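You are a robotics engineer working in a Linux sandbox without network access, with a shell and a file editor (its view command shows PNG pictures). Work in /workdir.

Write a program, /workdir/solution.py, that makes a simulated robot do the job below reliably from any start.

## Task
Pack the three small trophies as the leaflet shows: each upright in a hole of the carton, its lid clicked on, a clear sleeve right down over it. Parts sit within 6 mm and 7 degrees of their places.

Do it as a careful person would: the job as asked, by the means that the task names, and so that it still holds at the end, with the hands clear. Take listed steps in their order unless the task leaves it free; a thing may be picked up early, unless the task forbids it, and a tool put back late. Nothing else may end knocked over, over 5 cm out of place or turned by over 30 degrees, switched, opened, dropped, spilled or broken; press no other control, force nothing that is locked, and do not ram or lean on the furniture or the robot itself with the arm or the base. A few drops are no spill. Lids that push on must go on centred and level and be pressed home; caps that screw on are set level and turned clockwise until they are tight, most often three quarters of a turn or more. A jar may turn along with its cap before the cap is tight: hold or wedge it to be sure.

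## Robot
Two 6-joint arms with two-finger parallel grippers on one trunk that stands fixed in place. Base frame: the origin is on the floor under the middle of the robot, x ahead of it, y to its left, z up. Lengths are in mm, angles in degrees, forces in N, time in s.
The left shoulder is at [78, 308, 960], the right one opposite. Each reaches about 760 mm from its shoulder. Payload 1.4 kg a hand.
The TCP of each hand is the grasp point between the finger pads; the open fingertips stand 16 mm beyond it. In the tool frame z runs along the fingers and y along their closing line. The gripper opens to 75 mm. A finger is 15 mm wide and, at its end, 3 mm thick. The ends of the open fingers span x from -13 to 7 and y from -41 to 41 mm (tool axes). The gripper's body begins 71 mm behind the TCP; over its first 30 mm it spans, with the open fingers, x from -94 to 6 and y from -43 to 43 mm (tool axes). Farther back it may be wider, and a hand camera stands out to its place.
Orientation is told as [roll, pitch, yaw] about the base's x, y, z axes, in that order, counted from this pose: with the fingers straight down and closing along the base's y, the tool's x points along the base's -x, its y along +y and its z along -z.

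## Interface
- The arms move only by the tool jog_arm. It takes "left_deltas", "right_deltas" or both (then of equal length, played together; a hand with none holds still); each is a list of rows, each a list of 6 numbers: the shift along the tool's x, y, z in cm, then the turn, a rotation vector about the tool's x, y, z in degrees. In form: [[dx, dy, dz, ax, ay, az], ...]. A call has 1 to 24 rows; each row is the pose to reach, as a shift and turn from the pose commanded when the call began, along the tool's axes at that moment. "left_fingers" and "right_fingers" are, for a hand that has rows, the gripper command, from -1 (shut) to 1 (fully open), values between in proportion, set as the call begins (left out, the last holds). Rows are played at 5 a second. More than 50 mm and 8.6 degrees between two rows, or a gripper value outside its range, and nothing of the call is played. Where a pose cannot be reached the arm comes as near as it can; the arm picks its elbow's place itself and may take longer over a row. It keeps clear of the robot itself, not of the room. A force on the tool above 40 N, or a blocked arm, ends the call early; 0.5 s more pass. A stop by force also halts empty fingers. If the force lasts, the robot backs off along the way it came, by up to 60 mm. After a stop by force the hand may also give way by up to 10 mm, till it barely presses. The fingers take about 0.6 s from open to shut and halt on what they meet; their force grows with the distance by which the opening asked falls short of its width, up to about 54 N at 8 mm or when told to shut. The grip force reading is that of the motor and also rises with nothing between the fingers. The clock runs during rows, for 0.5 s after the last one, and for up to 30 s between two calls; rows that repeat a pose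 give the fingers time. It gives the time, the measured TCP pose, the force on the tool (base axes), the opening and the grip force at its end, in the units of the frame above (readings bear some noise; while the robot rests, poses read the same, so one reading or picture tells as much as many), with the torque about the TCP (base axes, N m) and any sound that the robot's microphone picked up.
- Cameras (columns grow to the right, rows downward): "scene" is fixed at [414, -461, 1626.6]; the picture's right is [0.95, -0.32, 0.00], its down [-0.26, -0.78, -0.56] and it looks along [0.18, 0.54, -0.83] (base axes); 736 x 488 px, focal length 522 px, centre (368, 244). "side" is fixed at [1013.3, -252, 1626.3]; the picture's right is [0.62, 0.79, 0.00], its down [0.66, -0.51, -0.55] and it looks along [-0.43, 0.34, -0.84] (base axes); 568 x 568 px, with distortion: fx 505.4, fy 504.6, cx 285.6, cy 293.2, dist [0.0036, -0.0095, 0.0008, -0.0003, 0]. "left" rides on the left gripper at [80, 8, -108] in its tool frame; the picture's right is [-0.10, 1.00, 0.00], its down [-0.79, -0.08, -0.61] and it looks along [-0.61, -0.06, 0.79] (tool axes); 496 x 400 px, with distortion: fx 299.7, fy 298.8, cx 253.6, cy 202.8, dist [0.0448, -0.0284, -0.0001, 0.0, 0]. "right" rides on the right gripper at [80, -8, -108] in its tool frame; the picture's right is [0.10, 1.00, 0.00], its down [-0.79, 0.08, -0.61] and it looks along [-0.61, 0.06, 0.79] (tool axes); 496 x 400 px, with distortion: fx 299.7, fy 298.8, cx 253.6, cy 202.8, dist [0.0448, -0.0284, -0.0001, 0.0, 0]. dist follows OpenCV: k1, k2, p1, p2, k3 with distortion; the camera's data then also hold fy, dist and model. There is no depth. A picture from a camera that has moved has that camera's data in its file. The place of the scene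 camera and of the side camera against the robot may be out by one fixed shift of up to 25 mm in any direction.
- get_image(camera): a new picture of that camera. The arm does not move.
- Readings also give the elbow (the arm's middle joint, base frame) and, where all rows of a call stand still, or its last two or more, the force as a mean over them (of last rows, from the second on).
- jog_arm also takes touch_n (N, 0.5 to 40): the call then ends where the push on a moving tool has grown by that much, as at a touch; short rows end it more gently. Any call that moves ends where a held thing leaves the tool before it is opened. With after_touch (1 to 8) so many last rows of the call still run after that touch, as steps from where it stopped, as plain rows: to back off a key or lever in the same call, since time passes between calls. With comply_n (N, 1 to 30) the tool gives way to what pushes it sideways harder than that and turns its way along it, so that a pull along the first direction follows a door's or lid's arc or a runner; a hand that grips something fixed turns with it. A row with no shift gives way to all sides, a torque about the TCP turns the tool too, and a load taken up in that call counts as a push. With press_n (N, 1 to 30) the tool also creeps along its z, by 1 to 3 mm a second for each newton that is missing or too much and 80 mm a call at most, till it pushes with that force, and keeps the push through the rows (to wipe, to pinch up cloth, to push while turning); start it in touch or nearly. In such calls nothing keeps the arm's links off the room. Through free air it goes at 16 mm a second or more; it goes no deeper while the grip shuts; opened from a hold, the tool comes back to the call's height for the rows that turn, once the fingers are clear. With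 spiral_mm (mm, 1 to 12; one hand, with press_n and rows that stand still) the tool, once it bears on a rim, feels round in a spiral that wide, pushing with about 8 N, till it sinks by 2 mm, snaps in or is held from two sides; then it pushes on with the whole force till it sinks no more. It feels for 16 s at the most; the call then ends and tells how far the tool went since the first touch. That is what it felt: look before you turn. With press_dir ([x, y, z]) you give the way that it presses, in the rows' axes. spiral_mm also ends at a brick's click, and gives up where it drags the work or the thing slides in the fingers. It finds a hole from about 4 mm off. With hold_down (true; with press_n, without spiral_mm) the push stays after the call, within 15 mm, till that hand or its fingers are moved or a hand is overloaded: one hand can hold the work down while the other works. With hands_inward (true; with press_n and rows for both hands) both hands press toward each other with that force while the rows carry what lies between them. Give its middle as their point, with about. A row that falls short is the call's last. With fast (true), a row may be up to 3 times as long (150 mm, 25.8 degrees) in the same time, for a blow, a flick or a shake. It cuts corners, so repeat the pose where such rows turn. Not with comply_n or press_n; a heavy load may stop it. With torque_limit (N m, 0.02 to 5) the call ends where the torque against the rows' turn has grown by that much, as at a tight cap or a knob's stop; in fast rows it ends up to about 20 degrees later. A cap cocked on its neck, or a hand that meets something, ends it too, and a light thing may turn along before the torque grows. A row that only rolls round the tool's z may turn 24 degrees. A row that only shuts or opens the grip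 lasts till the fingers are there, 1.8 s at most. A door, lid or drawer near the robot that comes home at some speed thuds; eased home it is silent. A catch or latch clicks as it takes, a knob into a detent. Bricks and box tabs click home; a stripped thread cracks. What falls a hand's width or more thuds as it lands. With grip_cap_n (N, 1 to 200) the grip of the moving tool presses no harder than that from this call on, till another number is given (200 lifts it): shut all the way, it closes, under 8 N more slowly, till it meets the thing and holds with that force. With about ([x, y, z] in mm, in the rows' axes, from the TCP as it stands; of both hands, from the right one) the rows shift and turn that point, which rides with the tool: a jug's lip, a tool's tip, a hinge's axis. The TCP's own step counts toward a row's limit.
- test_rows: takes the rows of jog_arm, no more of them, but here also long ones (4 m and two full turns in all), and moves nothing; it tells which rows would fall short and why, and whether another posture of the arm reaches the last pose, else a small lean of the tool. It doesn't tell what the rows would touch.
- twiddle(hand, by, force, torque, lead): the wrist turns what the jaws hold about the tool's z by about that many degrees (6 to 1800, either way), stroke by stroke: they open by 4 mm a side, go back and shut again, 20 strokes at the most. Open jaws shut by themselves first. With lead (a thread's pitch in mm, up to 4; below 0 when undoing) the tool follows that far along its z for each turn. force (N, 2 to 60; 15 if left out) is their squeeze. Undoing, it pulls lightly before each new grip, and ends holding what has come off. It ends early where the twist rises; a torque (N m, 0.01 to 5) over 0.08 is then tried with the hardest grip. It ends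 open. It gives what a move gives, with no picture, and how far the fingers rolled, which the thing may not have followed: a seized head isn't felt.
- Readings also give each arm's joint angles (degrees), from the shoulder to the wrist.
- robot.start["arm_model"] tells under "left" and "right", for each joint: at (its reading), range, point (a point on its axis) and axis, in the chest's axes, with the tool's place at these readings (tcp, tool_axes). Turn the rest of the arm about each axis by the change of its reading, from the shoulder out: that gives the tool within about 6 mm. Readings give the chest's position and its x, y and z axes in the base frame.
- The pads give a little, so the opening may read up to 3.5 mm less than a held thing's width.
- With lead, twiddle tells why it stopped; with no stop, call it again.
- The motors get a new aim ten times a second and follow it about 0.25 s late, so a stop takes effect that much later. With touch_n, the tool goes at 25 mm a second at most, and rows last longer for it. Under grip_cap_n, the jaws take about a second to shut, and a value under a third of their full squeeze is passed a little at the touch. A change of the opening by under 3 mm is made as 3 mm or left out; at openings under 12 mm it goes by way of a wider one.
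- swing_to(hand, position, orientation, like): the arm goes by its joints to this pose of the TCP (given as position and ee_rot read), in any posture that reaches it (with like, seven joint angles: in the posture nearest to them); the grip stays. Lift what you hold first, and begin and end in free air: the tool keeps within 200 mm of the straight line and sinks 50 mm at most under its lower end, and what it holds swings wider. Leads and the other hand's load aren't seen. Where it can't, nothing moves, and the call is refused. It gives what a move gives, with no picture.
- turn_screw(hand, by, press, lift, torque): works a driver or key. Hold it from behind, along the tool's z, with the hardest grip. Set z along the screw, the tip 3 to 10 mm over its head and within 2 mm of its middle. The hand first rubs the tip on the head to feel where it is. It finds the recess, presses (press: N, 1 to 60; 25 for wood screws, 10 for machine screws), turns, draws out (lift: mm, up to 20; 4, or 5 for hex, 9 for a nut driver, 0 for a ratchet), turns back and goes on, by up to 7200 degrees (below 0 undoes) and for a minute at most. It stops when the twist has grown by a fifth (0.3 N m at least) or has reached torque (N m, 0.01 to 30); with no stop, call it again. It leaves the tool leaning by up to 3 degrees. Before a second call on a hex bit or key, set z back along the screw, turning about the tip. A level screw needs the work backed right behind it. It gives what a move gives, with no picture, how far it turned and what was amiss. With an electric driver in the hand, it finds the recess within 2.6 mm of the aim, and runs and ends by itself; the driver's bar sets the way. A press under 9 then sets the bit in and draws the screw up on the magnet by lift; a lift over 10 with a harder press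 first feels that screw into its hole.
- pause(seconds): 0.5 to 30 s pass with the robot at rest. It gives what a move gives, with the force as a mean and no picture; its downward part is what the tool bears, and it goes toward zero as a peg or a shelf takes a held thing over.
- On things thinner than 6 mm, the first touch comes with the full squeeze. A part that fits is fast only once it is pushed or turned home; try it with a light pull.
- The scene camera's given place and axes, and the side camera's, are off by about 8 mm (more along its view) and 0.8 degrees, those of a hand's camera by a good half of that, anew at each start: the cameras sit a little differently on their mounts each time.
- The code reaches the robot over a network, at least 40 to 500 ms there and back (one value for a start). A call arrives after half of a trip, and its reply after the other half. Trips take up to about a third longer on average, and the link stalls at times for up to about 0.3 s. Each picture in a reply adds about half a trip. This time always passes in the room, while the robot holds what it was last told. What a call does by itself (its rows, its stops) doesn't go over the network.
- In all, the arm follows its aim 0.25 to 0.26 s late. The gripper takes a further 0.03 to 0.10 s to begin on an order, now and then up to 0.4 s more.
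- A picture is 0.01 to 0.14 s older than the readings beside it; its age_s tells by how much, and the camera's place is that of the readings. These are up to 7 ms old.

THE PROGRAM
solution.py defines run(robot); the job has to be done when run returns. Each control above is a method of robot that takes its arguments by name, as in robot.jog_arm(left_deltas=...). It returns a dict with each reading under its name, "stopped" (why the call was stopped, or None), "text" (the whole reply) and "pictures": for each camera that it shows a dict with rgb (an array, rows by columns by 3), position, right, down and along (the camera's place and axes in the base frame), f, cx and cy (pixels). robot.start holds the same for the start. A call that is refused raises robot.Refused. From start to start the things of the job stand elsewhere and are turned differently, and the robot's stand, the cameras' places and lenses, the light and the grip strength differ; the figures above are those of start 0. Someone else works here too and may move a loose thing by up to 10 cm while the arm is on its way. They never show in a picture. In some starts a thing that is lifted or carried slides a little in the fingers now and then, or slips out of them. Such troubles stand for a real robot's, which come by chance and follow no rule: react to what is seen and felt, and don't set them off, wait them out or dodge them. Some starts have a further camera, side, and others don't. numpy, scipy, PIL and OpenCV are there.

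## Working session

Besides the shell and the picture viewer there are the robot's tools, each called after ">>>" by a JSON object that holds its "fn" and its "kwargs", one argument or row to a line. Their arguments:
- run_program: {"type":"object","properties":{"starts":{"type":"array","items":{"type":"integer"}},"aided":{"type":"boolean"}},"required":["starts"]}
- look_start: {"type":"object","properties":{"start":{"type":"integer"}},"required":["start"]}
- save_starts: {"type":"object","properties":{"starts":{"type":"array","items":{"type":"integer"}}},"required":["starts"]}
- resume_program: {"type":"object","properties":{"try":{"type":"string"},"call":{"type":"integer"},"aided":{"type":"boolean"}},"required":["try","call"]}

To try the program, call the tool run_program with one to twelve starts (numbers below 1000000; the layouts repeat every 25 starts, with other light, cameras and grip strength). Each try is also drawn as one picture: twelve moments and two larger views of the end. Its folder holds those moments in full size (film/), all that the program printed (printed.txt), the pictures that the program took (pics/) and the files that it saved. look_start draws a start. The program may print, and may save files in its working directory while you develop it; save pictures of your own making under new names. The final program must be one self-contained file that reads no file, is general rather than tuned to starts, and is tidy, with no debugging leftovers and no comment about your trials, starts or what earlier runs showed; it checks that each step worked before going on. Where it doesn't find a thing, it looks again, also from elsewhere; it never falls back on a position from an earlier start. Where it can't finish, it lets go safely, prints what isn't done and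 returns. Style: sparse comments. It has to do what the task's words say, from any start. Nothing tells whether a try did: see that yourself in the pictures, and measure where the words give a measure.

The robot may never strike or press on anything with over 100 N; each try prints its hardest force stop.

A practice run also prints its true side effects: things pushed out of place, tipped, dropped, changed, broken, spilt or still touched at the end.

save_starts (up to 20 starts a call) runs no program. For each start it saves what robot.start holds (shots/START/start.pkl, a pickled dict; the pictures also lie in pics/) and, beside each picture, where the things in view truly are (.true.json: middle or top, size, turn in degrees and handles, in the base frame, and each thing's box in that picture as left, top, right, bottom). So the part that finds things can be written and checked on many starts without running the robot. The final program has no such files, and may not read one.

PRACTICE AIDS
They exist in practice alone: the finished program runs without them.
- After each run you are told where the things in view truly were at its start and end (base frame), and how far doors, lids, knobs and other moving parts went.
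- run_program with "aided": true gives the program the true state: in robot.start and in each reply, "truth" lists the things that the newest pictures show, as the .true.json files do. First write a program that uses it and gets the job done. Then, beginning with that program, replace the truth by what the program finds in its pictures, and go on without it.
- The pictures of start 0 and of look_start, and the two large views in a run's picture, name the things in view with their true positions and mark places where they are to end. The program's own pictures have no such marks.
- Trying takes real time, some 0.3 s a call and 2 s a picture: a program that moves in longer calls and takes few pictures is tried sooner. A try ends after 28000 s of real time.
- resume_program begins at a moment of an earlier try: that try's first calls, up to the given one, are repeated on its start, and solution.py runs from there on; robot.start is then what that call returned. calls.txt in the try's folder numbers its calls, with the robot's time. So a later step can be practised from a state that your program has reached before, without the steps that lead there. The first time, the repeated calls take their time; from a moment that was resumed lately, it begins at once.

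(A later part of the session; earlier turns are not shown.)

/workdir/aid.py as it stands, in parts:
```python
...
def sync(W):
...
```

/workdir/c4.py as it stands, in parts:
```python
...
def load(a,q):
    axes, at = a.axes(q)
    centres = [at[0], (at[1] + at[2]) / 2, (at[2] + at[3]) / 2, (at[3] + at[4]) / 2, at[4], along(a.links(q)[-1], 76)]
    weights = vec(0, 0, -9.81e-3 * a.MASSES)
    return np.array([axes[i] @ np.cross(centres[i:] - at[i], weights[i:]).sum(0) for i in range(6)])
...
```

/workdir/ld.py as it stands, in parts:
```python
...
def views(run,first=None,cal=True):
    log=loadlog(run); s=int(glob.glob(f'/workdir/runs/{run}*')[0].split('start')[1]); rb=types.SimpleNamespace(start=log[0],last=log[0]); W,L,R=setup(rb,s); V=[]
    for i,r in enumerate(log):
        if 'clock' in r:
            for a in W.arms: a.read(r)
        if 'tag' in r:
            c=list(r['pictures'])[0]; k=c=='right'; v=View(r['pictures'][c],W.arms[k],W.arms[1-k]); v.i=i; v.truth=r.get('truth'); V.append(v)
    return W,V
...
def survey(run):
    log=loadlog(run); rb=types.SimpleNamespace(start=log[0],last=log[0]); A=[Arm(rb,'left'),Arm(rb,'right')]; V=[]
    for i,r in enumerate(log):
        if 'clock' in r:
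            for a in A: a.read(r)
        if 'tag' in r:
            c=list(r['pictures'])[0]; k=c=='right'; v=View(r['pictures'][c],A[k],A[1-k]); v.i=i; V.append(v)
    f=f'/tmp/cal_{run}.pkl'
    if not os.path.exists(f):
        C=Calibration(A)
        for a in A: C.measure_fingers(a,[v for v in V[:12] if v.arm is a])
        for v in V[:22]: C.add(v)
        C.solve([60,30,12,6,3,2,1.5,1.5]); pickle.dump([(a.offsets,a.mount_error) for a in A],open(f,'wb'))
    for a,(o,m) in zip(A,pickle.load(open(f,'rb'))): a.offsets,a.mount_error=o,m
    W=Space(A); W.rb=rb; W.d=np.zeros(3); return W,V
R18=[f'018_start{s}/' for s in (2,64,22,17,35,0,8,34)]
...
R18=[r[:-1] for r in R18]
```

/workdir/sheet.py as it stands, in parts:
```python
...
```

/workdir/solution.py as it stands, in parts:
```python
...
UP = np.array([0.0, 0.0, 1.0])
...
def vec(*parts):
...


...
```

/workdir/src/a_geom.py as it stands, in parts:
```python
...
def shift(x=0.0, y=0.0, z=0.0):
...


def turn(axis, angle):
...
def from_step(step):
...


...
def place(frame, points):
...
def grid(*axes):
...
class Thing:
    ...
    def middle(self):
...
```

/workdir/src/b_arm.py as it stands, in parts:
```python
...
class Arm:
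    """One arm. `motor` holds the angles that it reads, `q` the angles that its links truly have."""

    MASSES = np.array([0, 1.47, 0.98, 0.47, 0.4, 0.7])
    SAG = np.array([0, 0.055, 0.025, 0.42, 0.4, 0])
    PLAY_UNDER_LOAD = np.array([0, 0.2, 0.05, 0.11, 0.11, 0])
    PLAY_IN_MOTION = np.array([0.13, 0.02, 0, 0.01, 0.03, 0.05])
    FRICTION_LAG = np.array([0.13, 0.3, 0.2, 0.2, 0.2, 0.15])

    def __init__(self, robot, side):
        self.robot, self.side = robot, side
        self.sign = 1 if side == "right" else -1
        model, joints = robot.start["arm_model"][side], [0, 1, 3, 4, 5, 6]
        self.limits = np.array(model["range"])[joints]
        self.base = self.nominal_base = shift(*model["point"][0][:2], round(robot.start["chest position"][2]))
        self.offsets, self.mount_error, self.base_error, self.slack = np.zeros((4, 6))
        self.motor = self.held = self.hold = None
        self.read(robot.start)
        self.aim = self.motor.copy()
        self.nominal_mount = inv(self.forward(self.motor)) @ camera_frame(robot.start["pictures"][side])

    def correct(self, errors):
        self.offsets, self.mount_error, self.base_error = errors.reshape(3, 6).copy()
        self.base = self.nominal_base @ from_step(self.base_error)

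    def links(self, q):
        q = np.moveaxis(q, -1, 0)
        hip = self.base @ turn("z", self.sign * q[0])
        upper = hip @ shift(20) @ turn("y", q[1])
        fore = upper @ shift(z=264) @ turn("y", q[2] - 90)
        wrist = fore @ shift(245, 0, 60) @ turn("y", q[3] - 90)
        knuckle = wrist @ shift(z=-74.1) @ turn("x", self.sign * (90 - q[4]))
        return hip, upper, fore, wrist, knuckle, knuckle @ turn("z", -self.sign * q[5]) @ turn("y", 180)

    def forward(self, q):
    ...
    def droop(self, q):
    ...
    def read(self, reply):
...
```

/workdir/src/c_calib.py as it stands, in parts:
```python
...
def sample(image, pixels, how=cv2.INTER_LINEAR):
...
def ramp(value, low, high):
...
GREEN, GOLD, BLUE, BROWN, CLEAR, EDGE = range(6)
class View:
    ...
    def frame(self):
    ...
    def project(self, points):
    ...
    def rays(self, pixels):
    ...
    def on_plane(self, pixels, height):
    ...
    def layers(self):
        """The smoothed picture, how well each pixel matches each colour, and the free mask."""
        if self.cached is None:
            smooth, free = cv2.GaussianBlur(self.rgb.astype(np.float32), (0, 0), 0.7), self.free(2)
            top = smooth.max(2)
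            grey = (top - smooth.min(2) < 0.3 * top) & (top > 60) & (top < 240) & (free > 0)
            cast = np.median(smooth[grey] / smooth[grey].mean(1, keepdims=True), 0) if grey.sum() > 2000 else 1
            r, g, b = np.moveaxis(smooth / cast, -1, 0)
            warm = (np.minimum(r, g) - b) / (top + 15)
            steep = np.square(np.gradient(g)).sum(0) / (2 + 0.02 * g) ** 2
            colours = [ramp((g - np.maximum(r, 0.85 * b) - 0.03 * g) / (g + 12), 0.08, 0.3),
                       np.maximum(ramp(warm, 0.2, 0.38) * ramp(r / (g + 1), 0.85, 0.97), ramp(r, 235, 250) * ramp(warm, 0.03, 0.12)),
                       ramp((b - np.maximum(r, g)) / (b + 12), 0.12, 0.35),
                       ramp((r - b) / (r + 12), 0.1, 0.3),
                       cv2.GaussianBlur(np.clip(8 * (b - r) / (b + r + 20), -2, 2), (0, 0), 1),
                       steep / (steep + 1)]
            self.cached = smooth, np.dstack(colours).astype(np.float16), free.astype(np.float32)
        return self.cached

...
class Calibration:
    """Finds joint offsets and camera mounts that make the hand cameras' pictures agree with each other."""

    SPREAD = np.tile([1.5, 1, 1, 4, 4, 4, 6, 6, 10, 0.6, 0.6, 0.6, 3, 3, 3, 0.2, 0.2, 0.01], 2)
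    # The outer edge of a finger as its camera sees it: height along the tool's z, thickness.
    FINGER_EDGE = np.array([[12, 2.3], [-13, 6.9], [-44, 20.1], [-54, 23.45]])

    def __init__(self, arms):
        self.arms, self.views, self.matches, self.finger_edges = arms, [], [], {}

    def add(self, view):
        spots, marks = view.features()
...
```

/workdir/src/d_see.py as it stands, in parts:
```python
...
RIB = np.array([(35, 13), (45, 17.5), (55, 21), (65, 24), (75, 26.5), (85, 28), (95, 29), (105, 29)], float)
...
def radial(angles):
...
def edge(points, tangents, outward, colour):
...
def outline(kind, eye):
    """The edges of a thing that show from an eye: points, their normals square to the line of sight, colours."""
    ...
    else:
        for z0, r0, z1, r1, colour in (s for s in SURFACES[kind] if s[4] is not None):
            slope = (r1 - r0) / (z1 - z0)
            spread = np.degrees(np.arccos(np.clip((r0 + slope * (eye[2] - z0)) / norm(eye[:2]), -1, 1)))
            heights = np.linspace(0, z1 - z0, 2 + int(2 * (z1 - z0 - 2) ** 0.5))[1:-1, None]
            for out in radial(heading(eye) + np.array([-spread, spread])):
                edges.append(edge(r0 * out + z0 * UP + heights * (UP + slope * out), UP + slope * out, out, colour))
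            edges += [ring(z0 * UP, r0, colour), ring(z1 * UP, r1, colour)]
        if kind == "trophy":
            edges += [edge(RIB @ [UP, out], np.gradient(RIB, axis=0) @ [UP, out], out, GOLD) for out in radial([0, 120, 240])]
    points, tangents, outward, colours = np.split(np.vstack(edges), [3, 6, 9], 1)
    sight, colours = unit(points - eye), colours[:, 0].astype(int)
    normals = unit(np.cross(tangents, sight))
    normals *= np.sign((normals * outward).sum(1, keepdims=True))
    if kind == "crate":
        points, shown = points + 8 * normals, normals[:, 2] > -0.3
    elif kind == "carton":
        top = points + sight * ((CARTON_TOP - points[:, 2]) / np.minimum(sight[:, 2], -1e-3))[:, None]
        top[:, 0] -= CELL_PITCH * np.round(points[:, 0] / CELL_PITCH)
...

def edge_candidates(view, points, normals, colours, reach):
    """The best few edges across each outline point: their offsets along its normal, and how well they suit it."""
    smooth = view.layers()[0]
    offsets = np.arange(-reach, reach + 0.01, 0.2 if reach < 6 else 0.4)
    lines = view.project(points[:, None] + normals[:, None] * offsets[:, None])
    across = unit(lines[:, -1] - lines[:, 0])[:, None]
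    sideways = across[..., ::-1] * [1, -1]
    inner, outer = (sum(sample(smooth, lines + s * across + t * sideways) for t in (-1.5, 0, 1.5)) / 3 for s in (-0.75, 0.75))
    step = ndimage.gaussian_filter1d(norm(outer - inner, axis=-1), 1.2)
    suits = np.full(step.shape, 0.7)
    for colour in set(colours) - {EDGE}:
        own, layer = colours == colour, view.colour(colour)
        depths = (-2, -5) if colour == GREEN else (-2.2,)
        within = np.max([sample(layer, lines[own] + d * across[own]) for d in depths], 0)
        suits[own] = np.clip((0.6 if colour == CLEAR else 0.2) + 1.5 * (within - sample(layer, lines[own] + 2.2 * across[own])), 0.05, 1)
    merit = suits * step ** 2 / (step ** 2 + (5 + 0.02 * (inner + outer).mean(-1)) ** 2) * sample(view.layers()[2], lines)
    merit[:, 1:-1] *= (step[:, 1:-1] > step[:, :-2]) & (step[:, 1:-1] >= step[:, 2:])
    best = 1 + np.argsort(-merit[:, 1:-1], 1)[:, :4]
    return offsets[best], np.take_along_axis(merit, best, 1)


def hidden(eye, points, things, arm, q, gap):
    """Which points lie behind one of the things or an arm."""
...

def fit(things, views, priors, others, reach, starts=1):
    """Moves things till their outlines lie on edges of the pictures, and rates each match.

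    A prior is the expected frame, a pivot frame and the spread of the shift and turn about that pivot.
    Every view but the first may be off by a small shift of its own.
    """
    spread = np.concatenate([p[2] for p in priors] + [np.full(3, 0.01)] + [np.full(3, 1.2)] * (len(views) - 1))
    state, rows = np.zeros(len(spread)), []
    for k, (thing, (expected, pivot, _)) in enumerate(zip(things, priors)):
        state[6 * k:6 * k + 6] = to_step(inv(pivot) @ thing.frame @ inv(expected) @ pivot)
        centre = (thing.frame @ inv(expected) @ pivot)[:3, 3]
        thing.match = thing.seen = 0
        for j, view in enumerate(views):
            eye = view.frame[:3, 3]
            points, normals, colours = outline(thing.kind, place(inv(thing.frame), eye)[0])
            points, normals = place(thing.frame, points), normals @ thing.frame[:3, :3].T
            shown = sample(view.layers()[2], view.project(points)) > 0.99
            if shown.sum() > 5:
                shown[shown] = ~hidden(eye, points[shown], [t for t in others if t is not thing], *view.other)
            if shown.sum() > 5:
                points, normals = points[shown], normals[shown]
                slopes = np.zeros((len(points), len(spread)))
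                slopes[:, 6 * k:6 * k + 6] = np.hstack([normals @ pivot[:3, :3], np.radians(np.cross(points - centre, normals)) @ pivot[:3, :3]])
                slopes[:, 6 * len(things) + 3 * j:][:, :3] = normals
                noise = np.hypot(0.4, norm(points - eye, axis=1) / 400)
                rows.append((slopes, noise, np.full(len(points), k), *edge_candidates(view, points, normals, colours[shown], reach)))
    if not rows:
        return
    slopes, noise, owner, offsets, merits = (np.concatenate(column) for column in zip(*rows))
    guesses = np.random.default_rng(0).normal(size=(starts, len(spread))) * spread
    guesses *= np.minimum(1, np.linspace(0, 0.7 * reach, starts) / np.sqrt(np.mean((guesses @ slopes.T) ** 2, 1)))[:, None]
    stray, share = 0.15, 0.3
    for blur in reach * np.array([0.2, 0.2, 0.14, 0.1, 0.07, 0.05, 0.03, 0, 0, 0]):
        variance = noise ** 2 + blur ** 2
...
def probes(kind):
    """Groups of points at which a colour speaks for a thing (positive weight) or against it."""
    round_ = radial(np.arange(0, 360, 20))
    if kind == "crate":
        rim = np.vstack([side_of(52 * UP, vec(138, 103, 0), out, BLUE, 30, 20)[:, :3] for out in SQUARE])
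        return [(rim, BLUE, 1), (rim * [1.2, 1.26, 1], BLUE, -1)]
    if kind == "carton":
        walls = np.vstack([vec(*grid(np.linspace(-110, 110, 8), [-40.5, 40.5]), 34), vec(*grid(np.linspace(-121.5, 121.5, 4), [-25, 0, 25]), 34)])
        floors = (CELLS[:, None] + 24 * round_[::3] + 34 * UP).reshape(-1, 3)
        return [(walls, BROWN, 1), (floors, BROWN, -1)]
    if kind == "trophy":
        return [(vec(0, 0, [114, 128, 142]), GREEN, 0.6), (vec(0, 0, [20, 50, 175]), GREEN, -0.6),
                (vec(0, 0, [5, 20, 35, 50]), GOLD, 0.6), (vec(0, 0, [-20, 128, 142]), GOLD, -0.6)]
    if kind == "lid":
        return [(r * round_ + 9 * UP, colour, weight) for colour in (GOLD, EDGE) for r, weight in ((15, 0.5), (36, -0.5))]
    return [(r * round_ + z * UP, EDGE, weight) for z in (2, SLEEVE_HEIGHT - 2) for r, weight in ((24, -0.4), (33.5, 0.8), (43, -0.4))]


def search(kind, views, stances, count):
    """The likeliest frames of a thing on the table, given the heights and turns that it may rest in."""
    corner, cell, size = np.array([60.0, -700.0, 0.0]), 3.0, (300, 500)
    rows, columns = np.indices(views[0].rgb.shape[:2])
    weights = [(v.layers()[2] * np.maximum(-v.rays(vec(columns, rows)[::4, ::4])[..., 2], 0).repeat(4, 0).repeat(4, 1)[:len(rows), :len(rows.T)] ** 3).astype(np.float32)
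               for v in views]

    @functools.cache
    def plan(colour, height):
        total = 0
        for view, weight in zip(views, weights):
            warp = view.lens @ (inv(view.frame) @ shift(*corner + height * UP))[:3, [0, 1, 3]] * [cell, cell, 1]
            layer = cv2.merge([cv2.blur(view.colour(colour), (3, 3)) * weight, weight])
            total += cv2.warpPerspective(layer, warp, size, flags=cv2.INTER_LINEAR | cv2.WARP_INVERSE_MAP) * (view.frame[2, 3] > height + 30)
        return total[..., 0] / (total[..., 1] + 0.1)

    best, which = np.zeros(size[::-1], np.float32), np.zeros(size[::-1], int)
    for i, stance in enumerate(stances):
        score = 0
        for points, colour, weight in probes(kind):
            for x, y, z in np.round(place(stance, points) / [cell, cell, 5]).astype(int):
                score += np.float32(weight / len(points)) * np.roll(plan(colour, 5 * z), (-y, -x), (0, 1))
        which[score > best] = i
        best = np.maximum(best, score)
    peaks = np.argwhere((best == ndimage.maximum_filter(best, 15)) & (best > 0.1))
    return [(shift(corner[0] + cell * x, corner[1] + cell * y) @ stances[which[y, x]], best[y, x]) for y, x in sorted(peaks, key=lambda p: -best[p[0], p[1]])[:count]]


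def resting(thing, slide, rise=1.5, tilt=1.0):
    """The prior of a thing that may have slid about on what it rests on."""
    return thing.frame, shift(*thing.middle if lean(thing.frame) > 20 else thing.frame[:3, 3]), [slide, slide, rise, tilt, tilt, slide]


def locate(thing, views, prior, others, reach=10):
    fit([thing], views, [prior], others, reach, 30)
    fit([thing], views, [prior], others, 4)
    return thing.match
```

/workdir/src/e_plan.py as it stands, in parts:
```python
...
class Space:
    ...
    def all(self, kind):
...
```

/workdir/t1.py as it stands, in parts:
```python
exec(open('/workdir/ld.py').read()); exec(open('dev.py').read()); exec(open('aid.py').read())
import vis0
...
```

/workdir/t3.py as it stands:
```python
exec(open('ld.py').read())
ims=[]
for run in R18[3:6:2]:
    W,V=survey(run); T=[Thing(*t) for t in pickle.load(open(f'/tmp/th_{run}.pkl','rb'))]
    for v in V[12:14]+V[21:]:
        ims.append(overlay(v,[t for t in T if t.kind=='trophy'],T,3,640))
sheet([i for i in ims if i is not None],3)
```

```bash
cd /workdir && python3 - <<'EOF'
p='/workdir/src/b_arm.py'; s=open(p).read()
s=s.replace("""        self.base = self.nominal_base @ from_step(self.base_error)
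""","""        self.base = self.nominal_base
        # The readings are about right for the place of the tool in the home posture, though not for its turn.
        drift = (self.forward(self.HOME + self.offsets) - self.forward(self.HOME))[:3, 3]
        self.base = shift(*-drift) @ self.nominal_base @ from_step(self.base_error)
""").replace("    MASSES =","    HOME = np.array([0, 8, 94, 78, 90, 0.0])\n    MASSES =")
open(p,'w').write(s)
p='/workdir/src/c_calib.py'; s=open(p).read()
s=s.replace("[1.5, 1, 1, 4, 4, 4, 6, 6, 10, 0.6, 0.6, 0.6, 3, 3, 3, 0.2, 0.2, 0.01]","[0.5, 1, 1, 5, 5, 5, 6, 6, 10, 0.6, 0.6, 0.6, 5, 8, 5, 0.2, 0.2, 0.01]")
s=s.replace("ramp((g - np.maximum(r, 0.85 * b) - 0.03 * g) / (g + 12), 0.08, 0.3)","ramp((g - r - 0.1 * b) / (g + 12), 0.1, 0.3)")
open(p,'w').write(s)
p='/workdir/src/d_see.py'; s=open(p).read()
s=s.replace("""        return [(vec(0, 0, [114, 128, 142]), GREEN, 0.6), (vec(0, 0, [20, 50, 175]), GREEN, -0.6),
                (vec(0, 0, [5, 20, 35, 50]), GOLD, 0.6), (vec(0, 0, [-20, 128, 142]), GOLD, -0.6)]""","""        return [(vec(0, *grid([-12, 0, 12], [122, 143])), GREEN, 0.5), (vec(0, [-28, -12, 0, 12, 28], [135, 159, 161, 159, 135]), GREEN, -0.5),
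                (vec(0, 0, [2, 6, 12, 25, 40, 55]), GOLD, 0.5), (vec(0, [-14, -14, 0, 0, 14, 14], [14, 4, -7, -12, 4, 14]), GOLD, -0.5)]""")
s=s.replace("** 3).astype","** 5).astype").replace("(total[..., 1] + 0.1)","(total[..., 1] + 0.05)")
open(p,'w').write(s)
p='/workdir/ld.py'; s=open(p).read()
s=s.replace("[(a.offsets,a.mount_error) for a in A]","[np.r_[a.offsets,a.mount_error,a.base_error] for a in A]").replace("for a,(o,m) in zip(A,pickle.load(open(f,'rb'))): a.offsets,a.mount_error=o,m","for a,o in zip(A,pickle.load(open(f,'rb'))): a.correct(o)")
open(p,'w').write(s)
EOF
rm /tmp/cal_*;python3 t2.py | sed 's/  */ /g' | grep -v sleeve | cut -c1-130; python3 t3.py
```

```text
018_start2 crate [12.81 -2.5 2.13] [-0.45 -0.91 9.42] [0.39 0.92] carton [ -3.81 0.5 -11.13] [0.82 0.57 1.14] 2.7
 trophy 0.70 0.35 197 [-0.1 -1.6 -3.1] | 0.61 0.35 233 [2.9 0.7 3. ] | 0.58 0.36 331 [-0.8 3.6 6.2] | 0.39 0.23 186 X | 0.39 0.31 
 lid 0.70 0.52 297 [ 0.8 -1.1 2.3] | 0.67 0.68 230 [ 0.2 -1. 3.2] | 0.66 0.47 363 [-0.4 -2. 2. ] | 0.46 0.21 99 X | 0.45 0.33 38 X
018_start64 crate [16.53 -2.25 5.22] [-2.69 -2.91 7.21] [0.55 0.87] carton [-4.53 2.25 -9.22] [0.83 0.55 0.56] 2.6
 trophy 0.70 0.37 291 [0.4 0.1 1.6] | 0.54 0.19 326 X | 0.53 0.21 263 X | 0.36 0.15 230 X | 0.36 0.19 253 [ -3.7 -11.7 -0.5] 3.3
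 lid 0.63 0.32 261 [-1.9 0.5 4.2] | 0.60 0.45 297 [ 1.1 -0.4 4.8] | 0.57 0.35 263 [-3.4 1.1 1.9] | 0.44 0.26 139 X | 0.40 0.16 133
018_start22 crate [-11.26 -1.46 14.82] [0.68 0.35 4.14] [0.82 0.92] carton [-2.74 -0.54 -9.82] [0.76 0.57 0.93] 2.8
 trophy 0.60 0.24 271 X | 0.57 0.24 289 X | 0.56 0.20 383 X | 0.35 0.00 0 X | 0.34 0.07 27 X 3.4
 lid 0.62 0.37 302 [ 1.2 -0.1 1.6] | 0.61 0.48 336 [ 1.9 -1.7 2.7] | 0.47 0.25 77 X | 0.45 0.40 485 [ 0.5 -0.8 3. ] | 0.39 0.06 6 
018_start17 crate [ 4.12 -11.69 7.4 ] [-0.76 0.01 2.99] [0.93 0.9 ] carton [-5.12 0.69 -8.4 ] [0.74 0.54 0.87] 2.7
 trophy 0.85 0.42 363 [-1.1 0.8 2.7] | 0.75 0.36 383 [ 1.2 -3. 0.4] | 0.72 0.33 283 [3.7 1.3 2.7] | 0.38 0.17 104 X | 0.37 0.12 74
 lid 0.61 0.51 249 [ 0.8 -1.1 3. ] | 0.61 0.58 188 [ 0.6 -1.4 5.1] | 0.58 0.05 31 X | 0.54 0.49 182 [-0.9 0.7 4.2] | 0.50 0.11 67 
018_start35 crate [-10.23 1.71 13.99] [0.76 1.25 3.64] [0.85 0.93] carton [ -2.77 -0.71 -10.99] [0.78 0.56 1.05] 2.8
 trophy 0.54 0.48 400 [0.1 0.4 4. ] | 0.52 0.38 322 [ 3.2 -0.2 2.4] | 0.52 0.20 405 [18.9 -1.8 5.3] | 0.32 0.06 66 X | 0.30 0.09 9
 lid 0.67 0.49 259 [0.7 0.7 4. ] | 0.64 0.43 309 [0.6 0.4 2.8] | 0.46 0.35 85 X | 0.46 0.34 377 [-0.4 -0.9 1.9] | 0.45 0.24 55 X |
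018_start0 crate [-6.82 9.93 7.77] [-0.57 0.74 4.23] [0.83 0.92] carton [ -5.18 1.07 -11.77] [0.76 0.57 0.88] 2.7
 trophy 0.57 0.18 430 X | 0.57 0.26 298 X | 0.53 0.38 443 [0.2 0.5 4.9] | 0.36 0.08 81 X | 0.33 0.29 50 X 3.3
 lid 0.65 0.54 261 [0. 0.5 3.1] | 0.62 0.48 396 [ 1.2 -0.3 1. ] | 0.43 0.21 112 X | 0.42 0.39 355 [ 0.9 0.4 -0.5] | 0.39 0.19 190 
018_start8 crate [-11.13 -3.05 11.36] [-4.09 0.15 5.05] [0.83 0.87] carton [ -1.87 3.05 -10.36] [0.71 0.46 0.27] 2.9
 trophy 0.63 0.37 276 [0.3 2.5 2.2] | 0.59 0.43 404 [-3.8 0.3 3.8] | 0.52 0.16 339 X | 0.36 0.05 109 X | 0.36 0.25 53 X 3.5
 lid 0.69 0.61 373 [ 3.6 -1.9 2.3] | 0.63 0.53 400 [ 4.7 -1.2 2. ] | 0.54 0.48 350 [ 5.1 -0.3 1. ] | 0.46 0.00 0 X | 0.45 0.00 0 X
018_start34 crate [-278.46 539.47 17.11] [-270.74 542.29 2.72] [0.44 0.2 ] carton [ 311.46 -528.47 -64.11] [0.27 0.09 0.01] 2.7
 trophy 0.51 0.15 319 X | 0.44 0.12 327 X | 0.44 0.25 304 X | 0.38 0.13 363 X | 0.34 0.14 286 X 3.3
 lid 0.37 0.08 385 X | 0.36 0.12 421 X | 0.29 0.09 292 X | 0.27 0.19 127 X | 0.26 0.14 197 X | 0.26 0.10 311 X 3.9
```

```bash
cd /workdir && python3 - <<'EOF'
p='/workdir/src/b_arm.py'; s=open(p).read()
s=s.replace("self.forward(self.HOME + self.offsets)","self.forward(self.HOME + self.droop(self.HOME) + self.offsets)")
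open(p,'w').write(s)
p='/workdir/src/d_see.py'; s=open(p).read()
a=s.index("    rows, columns = np.indices"); b=s.index("    @functools.cache")
s=s[:a]+"""    height, width = views[0].rgb.shape[:2]
    pixels, weights = vec(np.arange(4, width, 8), np.arange(4, height, 8)[:, None]), []
    for view in views:
        steepness = np.maximum(-view.rays(pixels)[..., 2], 0)
        ground = view.on_plane(pixels[steepness > 0.4], Thing(kind, stances[0]).middle[2])
        steepness[steepness > 0.4] *= ~hidden(view.frame[:3, 3], ground, others, *view.other)
        weights.append(view.layers()[2] * cv2.resize(np.float32(ramp(steepness, 0.4, 1) ** 2), (width, height)))

"""+s[b:]
s=s.replace("def search(kind, views, stances, count):","def search(kind, views, stances, others, count):")
s=s.replace("def plan(colour, height):","def plan(colour, level):").replace("corner + height * UP","corner + level * UP").replace("> height + 30","> level + 30")
open(p,'w').write(s)
EOF
cat > t2.py <<'EOF'
exec(open('ld.py').read())
for run in R18:
    W,V=survey(run); sync(W); T=W.things; t0=time.time(); out=[]
    z,y=grid(np.arange(700,790,10),np.arange(-180,0,4))
    for f,sc in search('crate',V[:14],shift(z=z)@turn('z',y),[],3):
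        cr=Thing('crate',f); locate(cr,V[:14],resting(cr,10,10,.3),[],20)
        if locate(cr,V,resting(cr,10,10,.3),[],10)>.6: break
    z,y=grid(cr.frame[2,3]+np.array([-5,5]),np.arange(-180,0,2))
    f2,sc2=search('carton',V,shift(z=z)@turn('z',y),[cr],1)[0]; ca=Thing('carton',f2); locate(ca,V[12:],resting(ca,5,8,1),[cr])
    d=ca.frame[:3,3]-W.carton.frame[:3,3]; tz=ca.frame[2,3]
    print(run,'crate',cr.frame[:3,3]-d-W.crate.frame[:3,3],np.r_[sc,cr.match],'carton',d,np.r_[sc2,ca.match],ca.frame[:2,2]*57.3,round(time.time()-t0,1)); out=[cr,ca]
    for kind,st,n in (('trophy',shift(z=tz+30)@turn('z',np.arange(0,360,3))@turn('y',85.5)@turn('z',180)@shift(z=-128),4),('lid',shift(z=[tz+4]),5),('sleeve',shift(z=[tz+4]),12)):
        L=[]
        for f,sc in search(kind,V,st,[cr,ca],n):
            t=Thing(kind,f); locate(t,V[12:],resting(t,4,3,2 if kind=='trophy' else .5),[cr,ca],8)
            u=min(W.all(kind),key=lambda u:norm(u.middle+d-t.middle)); e=t.middle-u.middle-d
            L.append(f'{sc:.2f} {t.match:.2f} {t.seen} '+(str(e.round(1)) if norm(e)<40 else 'X'))
            if norm(e)<40: out.append(t)
        print('  ',kind,' | '.join(L),round(time.time()-t0,1))
    pickle.dump([(t.kind,t.frame) for t in out],open(f'/tmp/th_{run}.pkl','wb'))
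EOF
rm /tmp/cal_*;python3 t2.py | sed 's/  */ /g' | grep -v 'sleeve\|lid' | cut -c1-150; sed -i 's/R18\[3:6:2\]/R18[1:3]/' t3.py; python3 t3.py
```

```text
018_start2 crate [-0.39 -0.89 9.45] [0.9 0.93] carton [-3.31 0.45 -7.98] [0.78 0.57] [1.15 0.1 ] 3.2
 trophy 0.73 0.44 307 [-0.5 -1.7 8.3] | 0.69 0.47 277 [-0. -0.8 7.4] | 0.65 0.40 333 [-1.4 2. 8.9] | 0.44 0.23 228 X 4.1
018_start64 crate [-2.67 -2.93 7.24] [0.86 0.87] carton [-4.1 2.25 -6.18] [0.81 0.55] [ 0.53 -0.17] 3.0
 trophy 0.78 0.25 353 [9.4 7.2 8.3] | 0.63 0.13 274 X | 0.63 0.32 255 [0.6 0.3 5.4] | 0.38 0.16 333 [ 17.7 -23.6 5.5] 3.9
018_start22 crate [0.75 0.33 4.2 ] [0.86 0.93] carton [-2.35 -0.54 -7.04] [0.76 0.57] [ 0.94 -0.14] 3.1
 trophy 0.68 0.33 291 [7.2 4.2 3.3] | 0.65 0.22 376 [22.1 0.2 4.6] | 0.60 0.25 303 [-18.2 35. 6.2] | 0.41 0.00 0 X 4.0
018_start17 crate [-0.78 -0.02 3.08] [0.96 0.91] carton [-4.62 0.7 -5.48] [0.78 0.54] [0.88 0.09] 3.0
 trophy 0.86 0.43 363 [-0.9 0.8 2.8] | 0.79 0.38 385 [ 1.2 -0.2 2.2] | 0.75 0.35 283 [ 0.9 -0.7 3.1] | 0.39 0.20 104 X 3.9
018_start35 crate [0.74 1.23 3.75] [0.88 0.93] carton [-2.32 -0.68 -8.15] [0.78 0.57] [1.03 0.1 ] 3.2
 trophy 0.62 0.20 409 [18.5 -3.3 5.9] | 0.61 0.31 334 [ 5.6 -2.6 5.8] | 0.61 0.48 402 [0.1 0.3 4.2] | 0.34 0.05 67 X 4.0
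018_start0 crate [-0.53 0.69 4.31] [0.91 0.93] carton [-4.73 1.08 -8.89] [0.77 0.57] [ 0.87 -0.02] 3.3
 trophy 0.72 0.31 289 [6. 3.6 2.4] | 0.69 0.30 399 [ 3.6 -0.8 3.4] | 0.55 0.25 418 [-8.1 -1.5 6.1] | 0.41 0.08 88 X 4.2
018_start8 crate [-4.09 0.13 5.12] [0.92 0.87] carton [-1.41 3.06 -7.31] [0.68 0.46] [-0.17 -0.24] 3.3
 trophy 0.66 0.36 279 [0. 2.8 2.9] | 0.61 0.43 404 [-3.9 0.2 4.1] | 0.56 0.26 380 [ 4.1 -0.9 5.4] | 0.39 0.05 49 X 4.2
018_start34 crate [-0.01 -0.76 7.95] [0.85 0.87] carton [-2.3 1.35 -6.05] [0.66 0.54] [0.98 0.07] 3.2
 trophy 0.86 0.54 341 [-1.1 0.1 8.1] | 0.78 0.43 237 [0.8 0.3 4.8] | 0.70 0.30 265 [3.3 0.2 4.3] | 0.40 0.04 193 X 4.0
```

View /workdir/v.png

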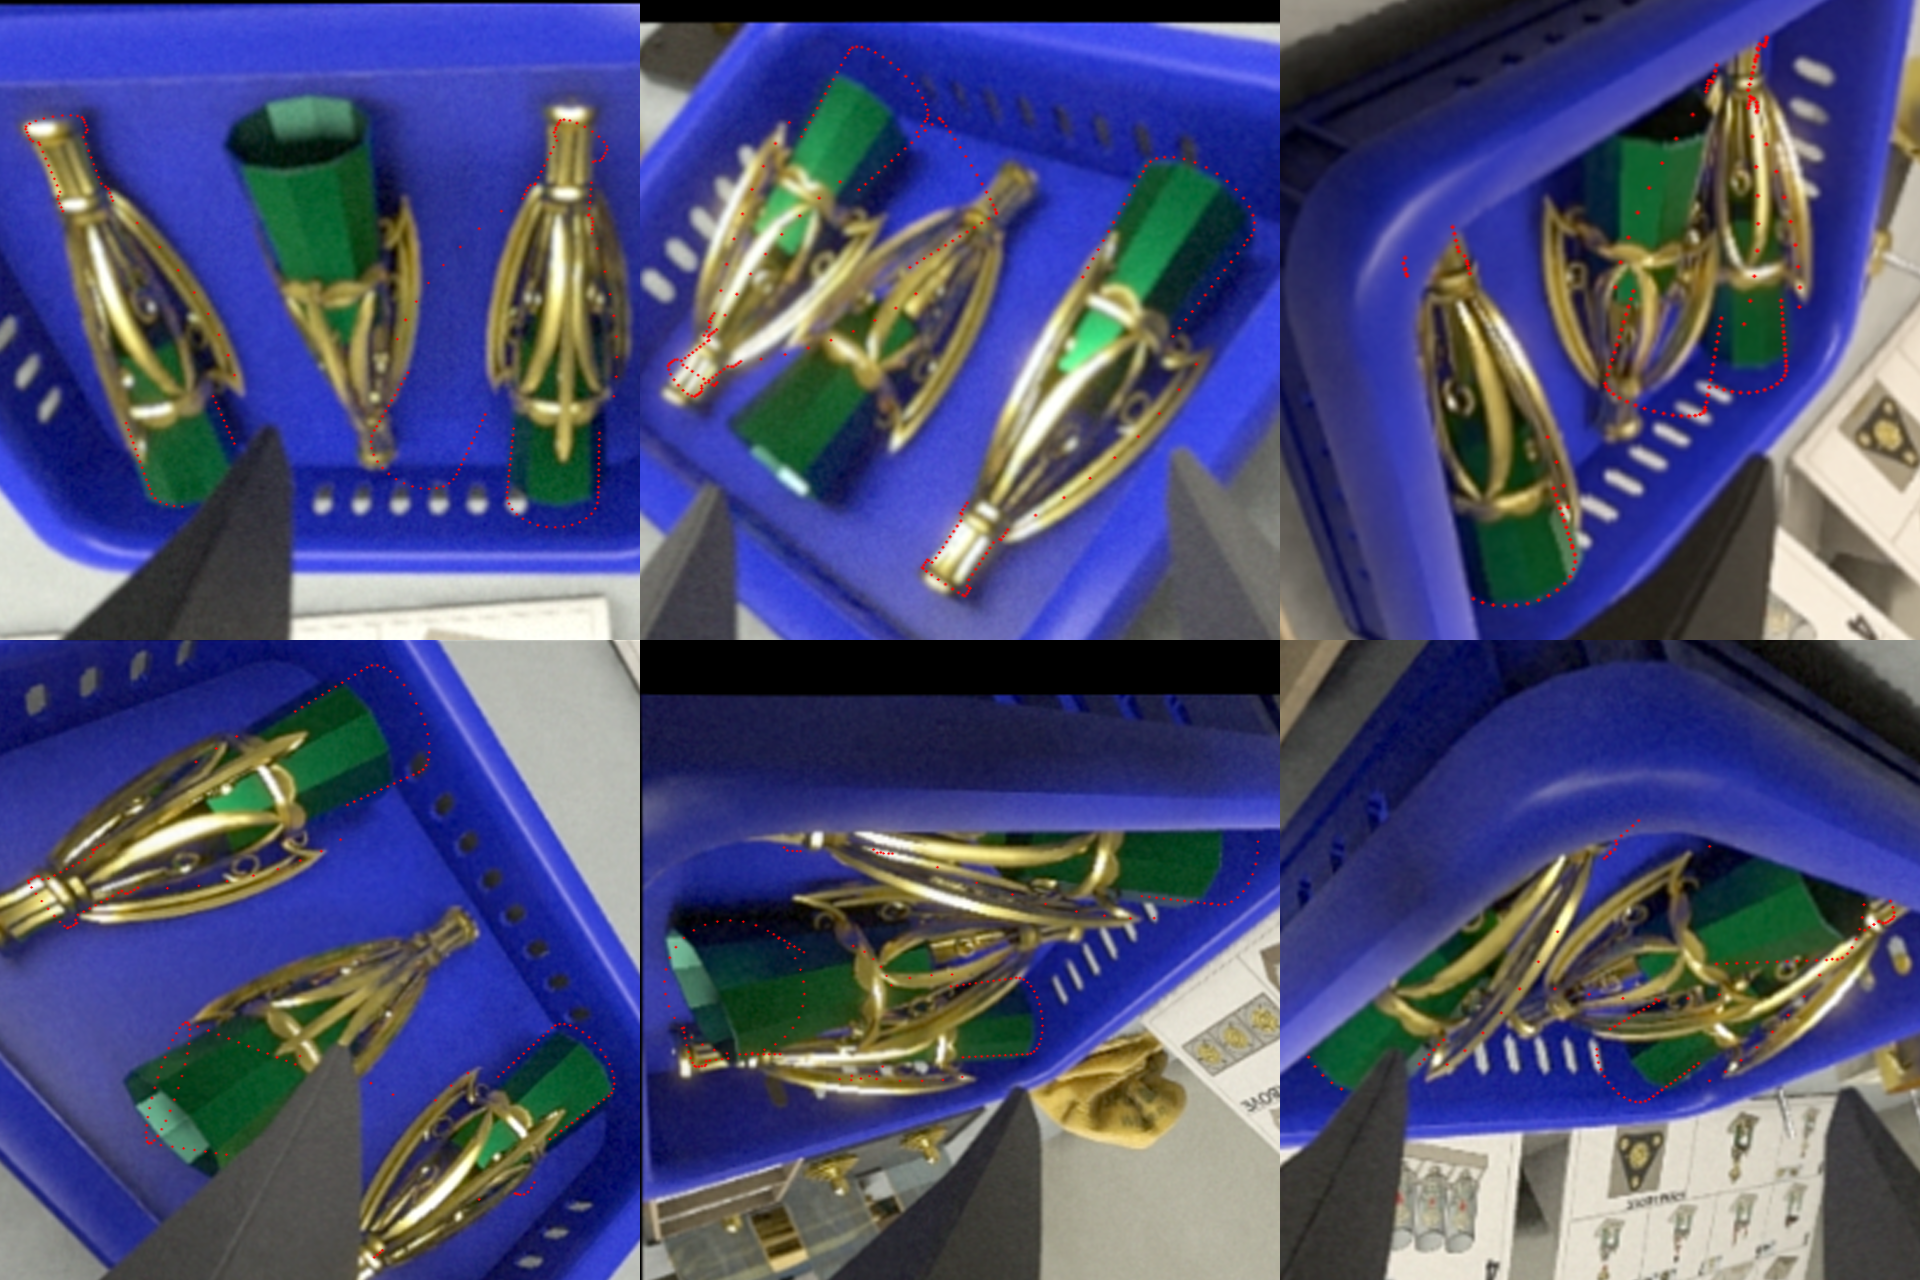

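```bash
cd /workdir && python3 - <<'EOF'
p='/workdir/src/b_arm.py'; s=open(p).read()
a=s.index("        self.base = self.nominal_base\n"); b=s.index("    def links")
s=s[:a]+"""        self.base = self.nominal_base
        read = self.forward(self.HOME)
        self.base = self.nominal_base @ turn("y", self.BASE_PITCH)
        # The readings are about right for the place of the tool in the home posture, though not for its turn.
        drift = (self.forward(self.HOME + self.droop(self.HOME) + self.offsets) - read)[:3, 3]
        self.base = shift(*-drift) @ self.base @ from_step(self.base_error)

"""+s[b:]
s=s.replace("    MASSES =","    BASE_PITCH = -0.9\n    MASSES =")
open(p,'w').write(s)
p='/workdir/src/d_see.py'; s=open(p).read()
s=s.replace("""        if kind == "trophy":
            edges += [edge(RIB @ [UP, out], np.gradient(RIB, axis=0) @ [UP, out], out, GOLD) for out in radial([0, 120, 240])]
""","")
s='\n'.join(l for l in s.split('\n') if not l.startswith('RIB'))
a=s.index("        return [(vec(0, *grid([-12"); b=s.index('    if kind == "lid":\n        return [(r')
s=s[:a]+"        return [(vec(0, 0, [112, 122, 132, 142, 146]), GREEN, 0.5), (vec(0, 0, [2, 8, 16, 25, 35, 45, 60, 100]), GOLD, 0.5)]\n"+s[b:]
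s=s.replace("""            eye = view.frame[:3, 3]
            points, normals, colours = outline(thing.kind, place(inv(thing.frame), eye)[0])
            points, normals = place(thing.frame, points), normals @ thing.frame[:3, :3].T
            shown = sample(view.layers()[2], view.project(points)) > 0.99
            if shown.sum() > 5:
                shown[shown] = ~hidden(eye, points[shown], [t for t in others if t is not thing], *view.other)
            if shown.sum() > 5:
                points, normals = points[shown], normals[shown]
""","""            points, normals, colours = in_sight(thing, view, others)
            if len(points) > 5:
""").replace("norm(points - eye, axis=1) / 400","norm(points - view.frame[:3, 3], axis=1) / 400").replace("colours[shown], reach)","colours, reach)")
s=s.replace("def fit(things",'''def in_sight(thing, view, others):
    """The part of a thing's outline that a view shows, in the base frame."""
    eye = view.frame[:3, 3]
    points, normals, colours = outline(thing.kind, place(inv(thing.frame), eye)[0])
    points, normals = place(thing.frame, points), normals @ thing.frame[:3, :3].T
    shown = sample(view.layers()[2], view.project(points)) > 0.99
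    if shown.any():
        shown[shown] = ~hidden(eye, points[shown], [t for t in others if t is not thing], *view.other)
    return points[shown], normals[shown], colours[shown]


def roam(thing, views, prior, others):
    """Draws frames round the expected one and closes in on those that have the thing's colours just within its outline."""
    expected, pivot, spread = prior
    tests = []
    for view in views:
        points, normals, colours = in_sight(thing, view, others)
        for colour in set(colours) - {EDGE}:
            own = colours == colour
            spots = np.vstack([points[own] + depth * normals[own] for depth in (-5, -1.5, 1.5, 5)])
            tests.append((view, view.colour(colour) * view.layers()[2], spots, np.repeat([1, 1, -1, -1], own.sum())))
    draw, mean, scatter = np.random.default_rng(0), np.zeros(6), np.diag(np.square(spread))
    for count in (500, 300, 200, 150, 100):
        steps = draw.multivariate_normal(mean, scatter, count)
        moves = pivot @ from_step(steps) @ inv(pivot)
        score = sum(sample(layer, view.pixels(place(inv(view.frame) @ moves, spots))) @ signs for view, layer, spots, signs in tests)
        best = steps[np.argsort(((steps / spread) ** 2).sum(1) - score)[:15]]
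        mean, scatter = best[:4].mean(0), np.cov(best.T) + np.diag(np.square(spread)) / 400
    thing.frame = pivot @ from_step(mean) @ inv(pivot) @ expected


def fit(things''')
s=s.replace("[slide, slide, rise, tilt, tilt, slide]","[slide, slide, rise, tilt, tilt, slide / 2]")
s=s.replace("""def locate(thing, views, prior, others, reach=10):
    fit([thing], views, [prior], others, reach, 30)""","""def locate(thing, views, prior, others, reach=8):
    roam(thing, views, prior, others)
    fit([thing], views, [prior], others, reach, 20)""")
open(p,'w').write(s)
EOF
sed -i 's/resting(t,4,3,/resting(t,10,3,/' t2.py; rm /tmp/cal_*;python3 t2.py | sed 's/  */ /g' | grep -v 'sleeve' | cut -c1-150;  python3 t3.py
```

```text
018_start2 crate [-0.41 -0.86 6.32] [0.91 0.94] carton [ 0.79 0.45 -6.16] [0.86 0.57] [0.26 0.11] 3.3
 trophy 0.77 0.48 266 [-1.3 -1.4 6. ] | 0.75 0.49 255 [-0.4 -0.9 5.2] | 0.75 0.25 272 [-0.5 38.9 4.9] | 0.47 0.29 327 X 4.4
 lid 0.70 0.52 302 [ 0.8 -0.8 4.3] | 0.68 0.68 230 [ 0. -0.8 4.4] | 0.65 0.45 365 [-0. -1.5 4.8] | 0.51 0.22 108 X | 0.48 0.28 114 X 5.3
018_start64 crate [-2.56 -2.94 4.5 ] [0.85 0.88] carton [ 0. 2.23 -3.43] [0.83 0.55] [-0.31 -0.14] 3.2
 trophy 0.80 0.42 276 [-2.9 -2.7 4.9] | 0.73 0.23 288 [ 13.9 -32.8 7. ] | 0.69 0.20 300 X | 0.45 0.18 57 X 4.2
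 lid 0.63 0.45 247 [0.7 0.4 5.7] | 0.61 0.45 301 [ 0.8 -0.5 6.5] | 0.58 0.39 266 [1.6 2. 3.3] | 0.47 0.12 146 X | 0.45 0.27 201 X 5.2
018_start22 crate [0.95 0.36 4.93] [0.85 0.93] carton [ 1.72 -0.53 -3.22] [0.76 0.57] [ 0.16 -0.15] 3.3
 trophy 0.72 0.41 306 [2.4 1.3 4.1] | 0.72 0.30 297 [-10.4 -32.1 5.1] | 0.72 0.49 220 [ 2.3 -0.2 4.6] | 0.48 0.17 181 X 4.4
 lid 0.62 0.48 339 [ 1.1 -1.3 5. ] | 0.61 0.39 312 [0.5 1. 3.6] | 0.49 0.32 66 X | 0.46 0.40 487 [ 1. -1. 5.8] | 0.43 0.00 0 X 5.3
018_start17 crate [-0.73 -0.03 3.86] [0.96 0.92] carton [-0.32 0.68 -4.9 ] [0.76 0.53] [0.13 0.1 ] 3.3
 trophy 0.86 0.46 322 [-1.5 0.9 3.4] | 0.80 0.37 246 [3.5 1.2 3.2] | 0.75 0.39 328 [1. 0.1 3.2] | 0.49 0.14 94 X 4.3
 lid 0.61 0.58 190 [ 0.3 -1.4 6.1] | 0.61 0.52 255 [ 0.9 -1. 5.4] | 0.60 0.18 47 X | 0.55 0.29 67 X | 0.54 0.47 183 [-1.2 0.9 3.6] 5.3
018_start35 crate [0.77 1.2 4.55] [0.86 0.93] carton [ 1.78 -0.67 -4.45] [0.8 0.56] [0.22 0.05] 3.3
 trophy 0.68 0.46 299 [ 1. -0. 3.2] | 0.65 0.24 355 [-3.3 37.8 6.7] | 0.65 0.39 337 [1.6 1. 3.4] | 0.45 0.25 318 X 4.4
 lid 0.67 0.49 260 [0.5 0.8 3.7] | 0.66 0.42 312 [0.5 0.1 4.6] | 0.48 0.33 382 [-0.2 -0.9 4.4] | 0.48 0.29 68 X | 0.47 0.48 92 X 5.3
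018_start0 crate [-0.53 0.67 4.66] [0.89 0.93] carton [-0.56 1.04 -5.48] [0.7 0.57] [ 0.02 -0.02] 3.4
 trophy 0.76 0.36 337 [ 1.3 -0.4 4.3] | 0.75 0.51 231 [ 0.7 -0.7 4.7] | 0.72 0.28 256 X | 0.47 0.11 93 X 4.4
 lid 0.65 0.57 260 [-0.2 -0.1 5.8] | 0.63 0.49 397 [ 1.2 -1. 3.5] | 0.46 0.25 97 X | 0.42 0.23 62 X | 0.42 0.00 0 X 5.3
018_start8 crate [-4.16 0.18 5.77] [0.9 0.87] carton [ 2.64 3.02 -3.83] [0.69 0.46] [-0.93 -0.23] 3.4
 trophy 0.74 0.41 249 [-0.5 -0.1 4.7] | 0.69 0.39 337 [-4.4 0.5 6. ] | 0.66 0.20 304 [-7. 38.6 2. ] | 0.48 0.18 230 X 4.5
 lid 0.68 0.60 373 [ 3.2 -1.9 2.6] | 0.63 0.54 396 [ 4.5 -1.1 3.5] | 0.56 0.46 343 [ 5.7 -0.3 3.3] | 0.50 0.00 0 X | 0.49 0.17 183 X 5.6
018_start34 crate [ 0.01 -0.64 4.78] [0.88 0.88] carton [ 1.77 1.36 -4.19] [0.72 0.54] [0.14 0.08] 3.2
 trophy 0.88 0.60 296 [-1.5 0.1 5. ] | 0.79 0.33 232 [ 2.2 -1.6 2.3] | 0.78 0.47 210 [-0.1 0. 3.9] | 0.45 0.24 214 X 4.2
 lid 0.66 0.40 317 [ 1.8 -1.9 5.4] | 0.63 0.48 335 [ 0.4 -1.6 6.2] | 0.62 0.57 346 [ 0.9 -1.5 4.6] | 0.57 0.16 73 X | 0.48 0.24 196 X 5.1
```

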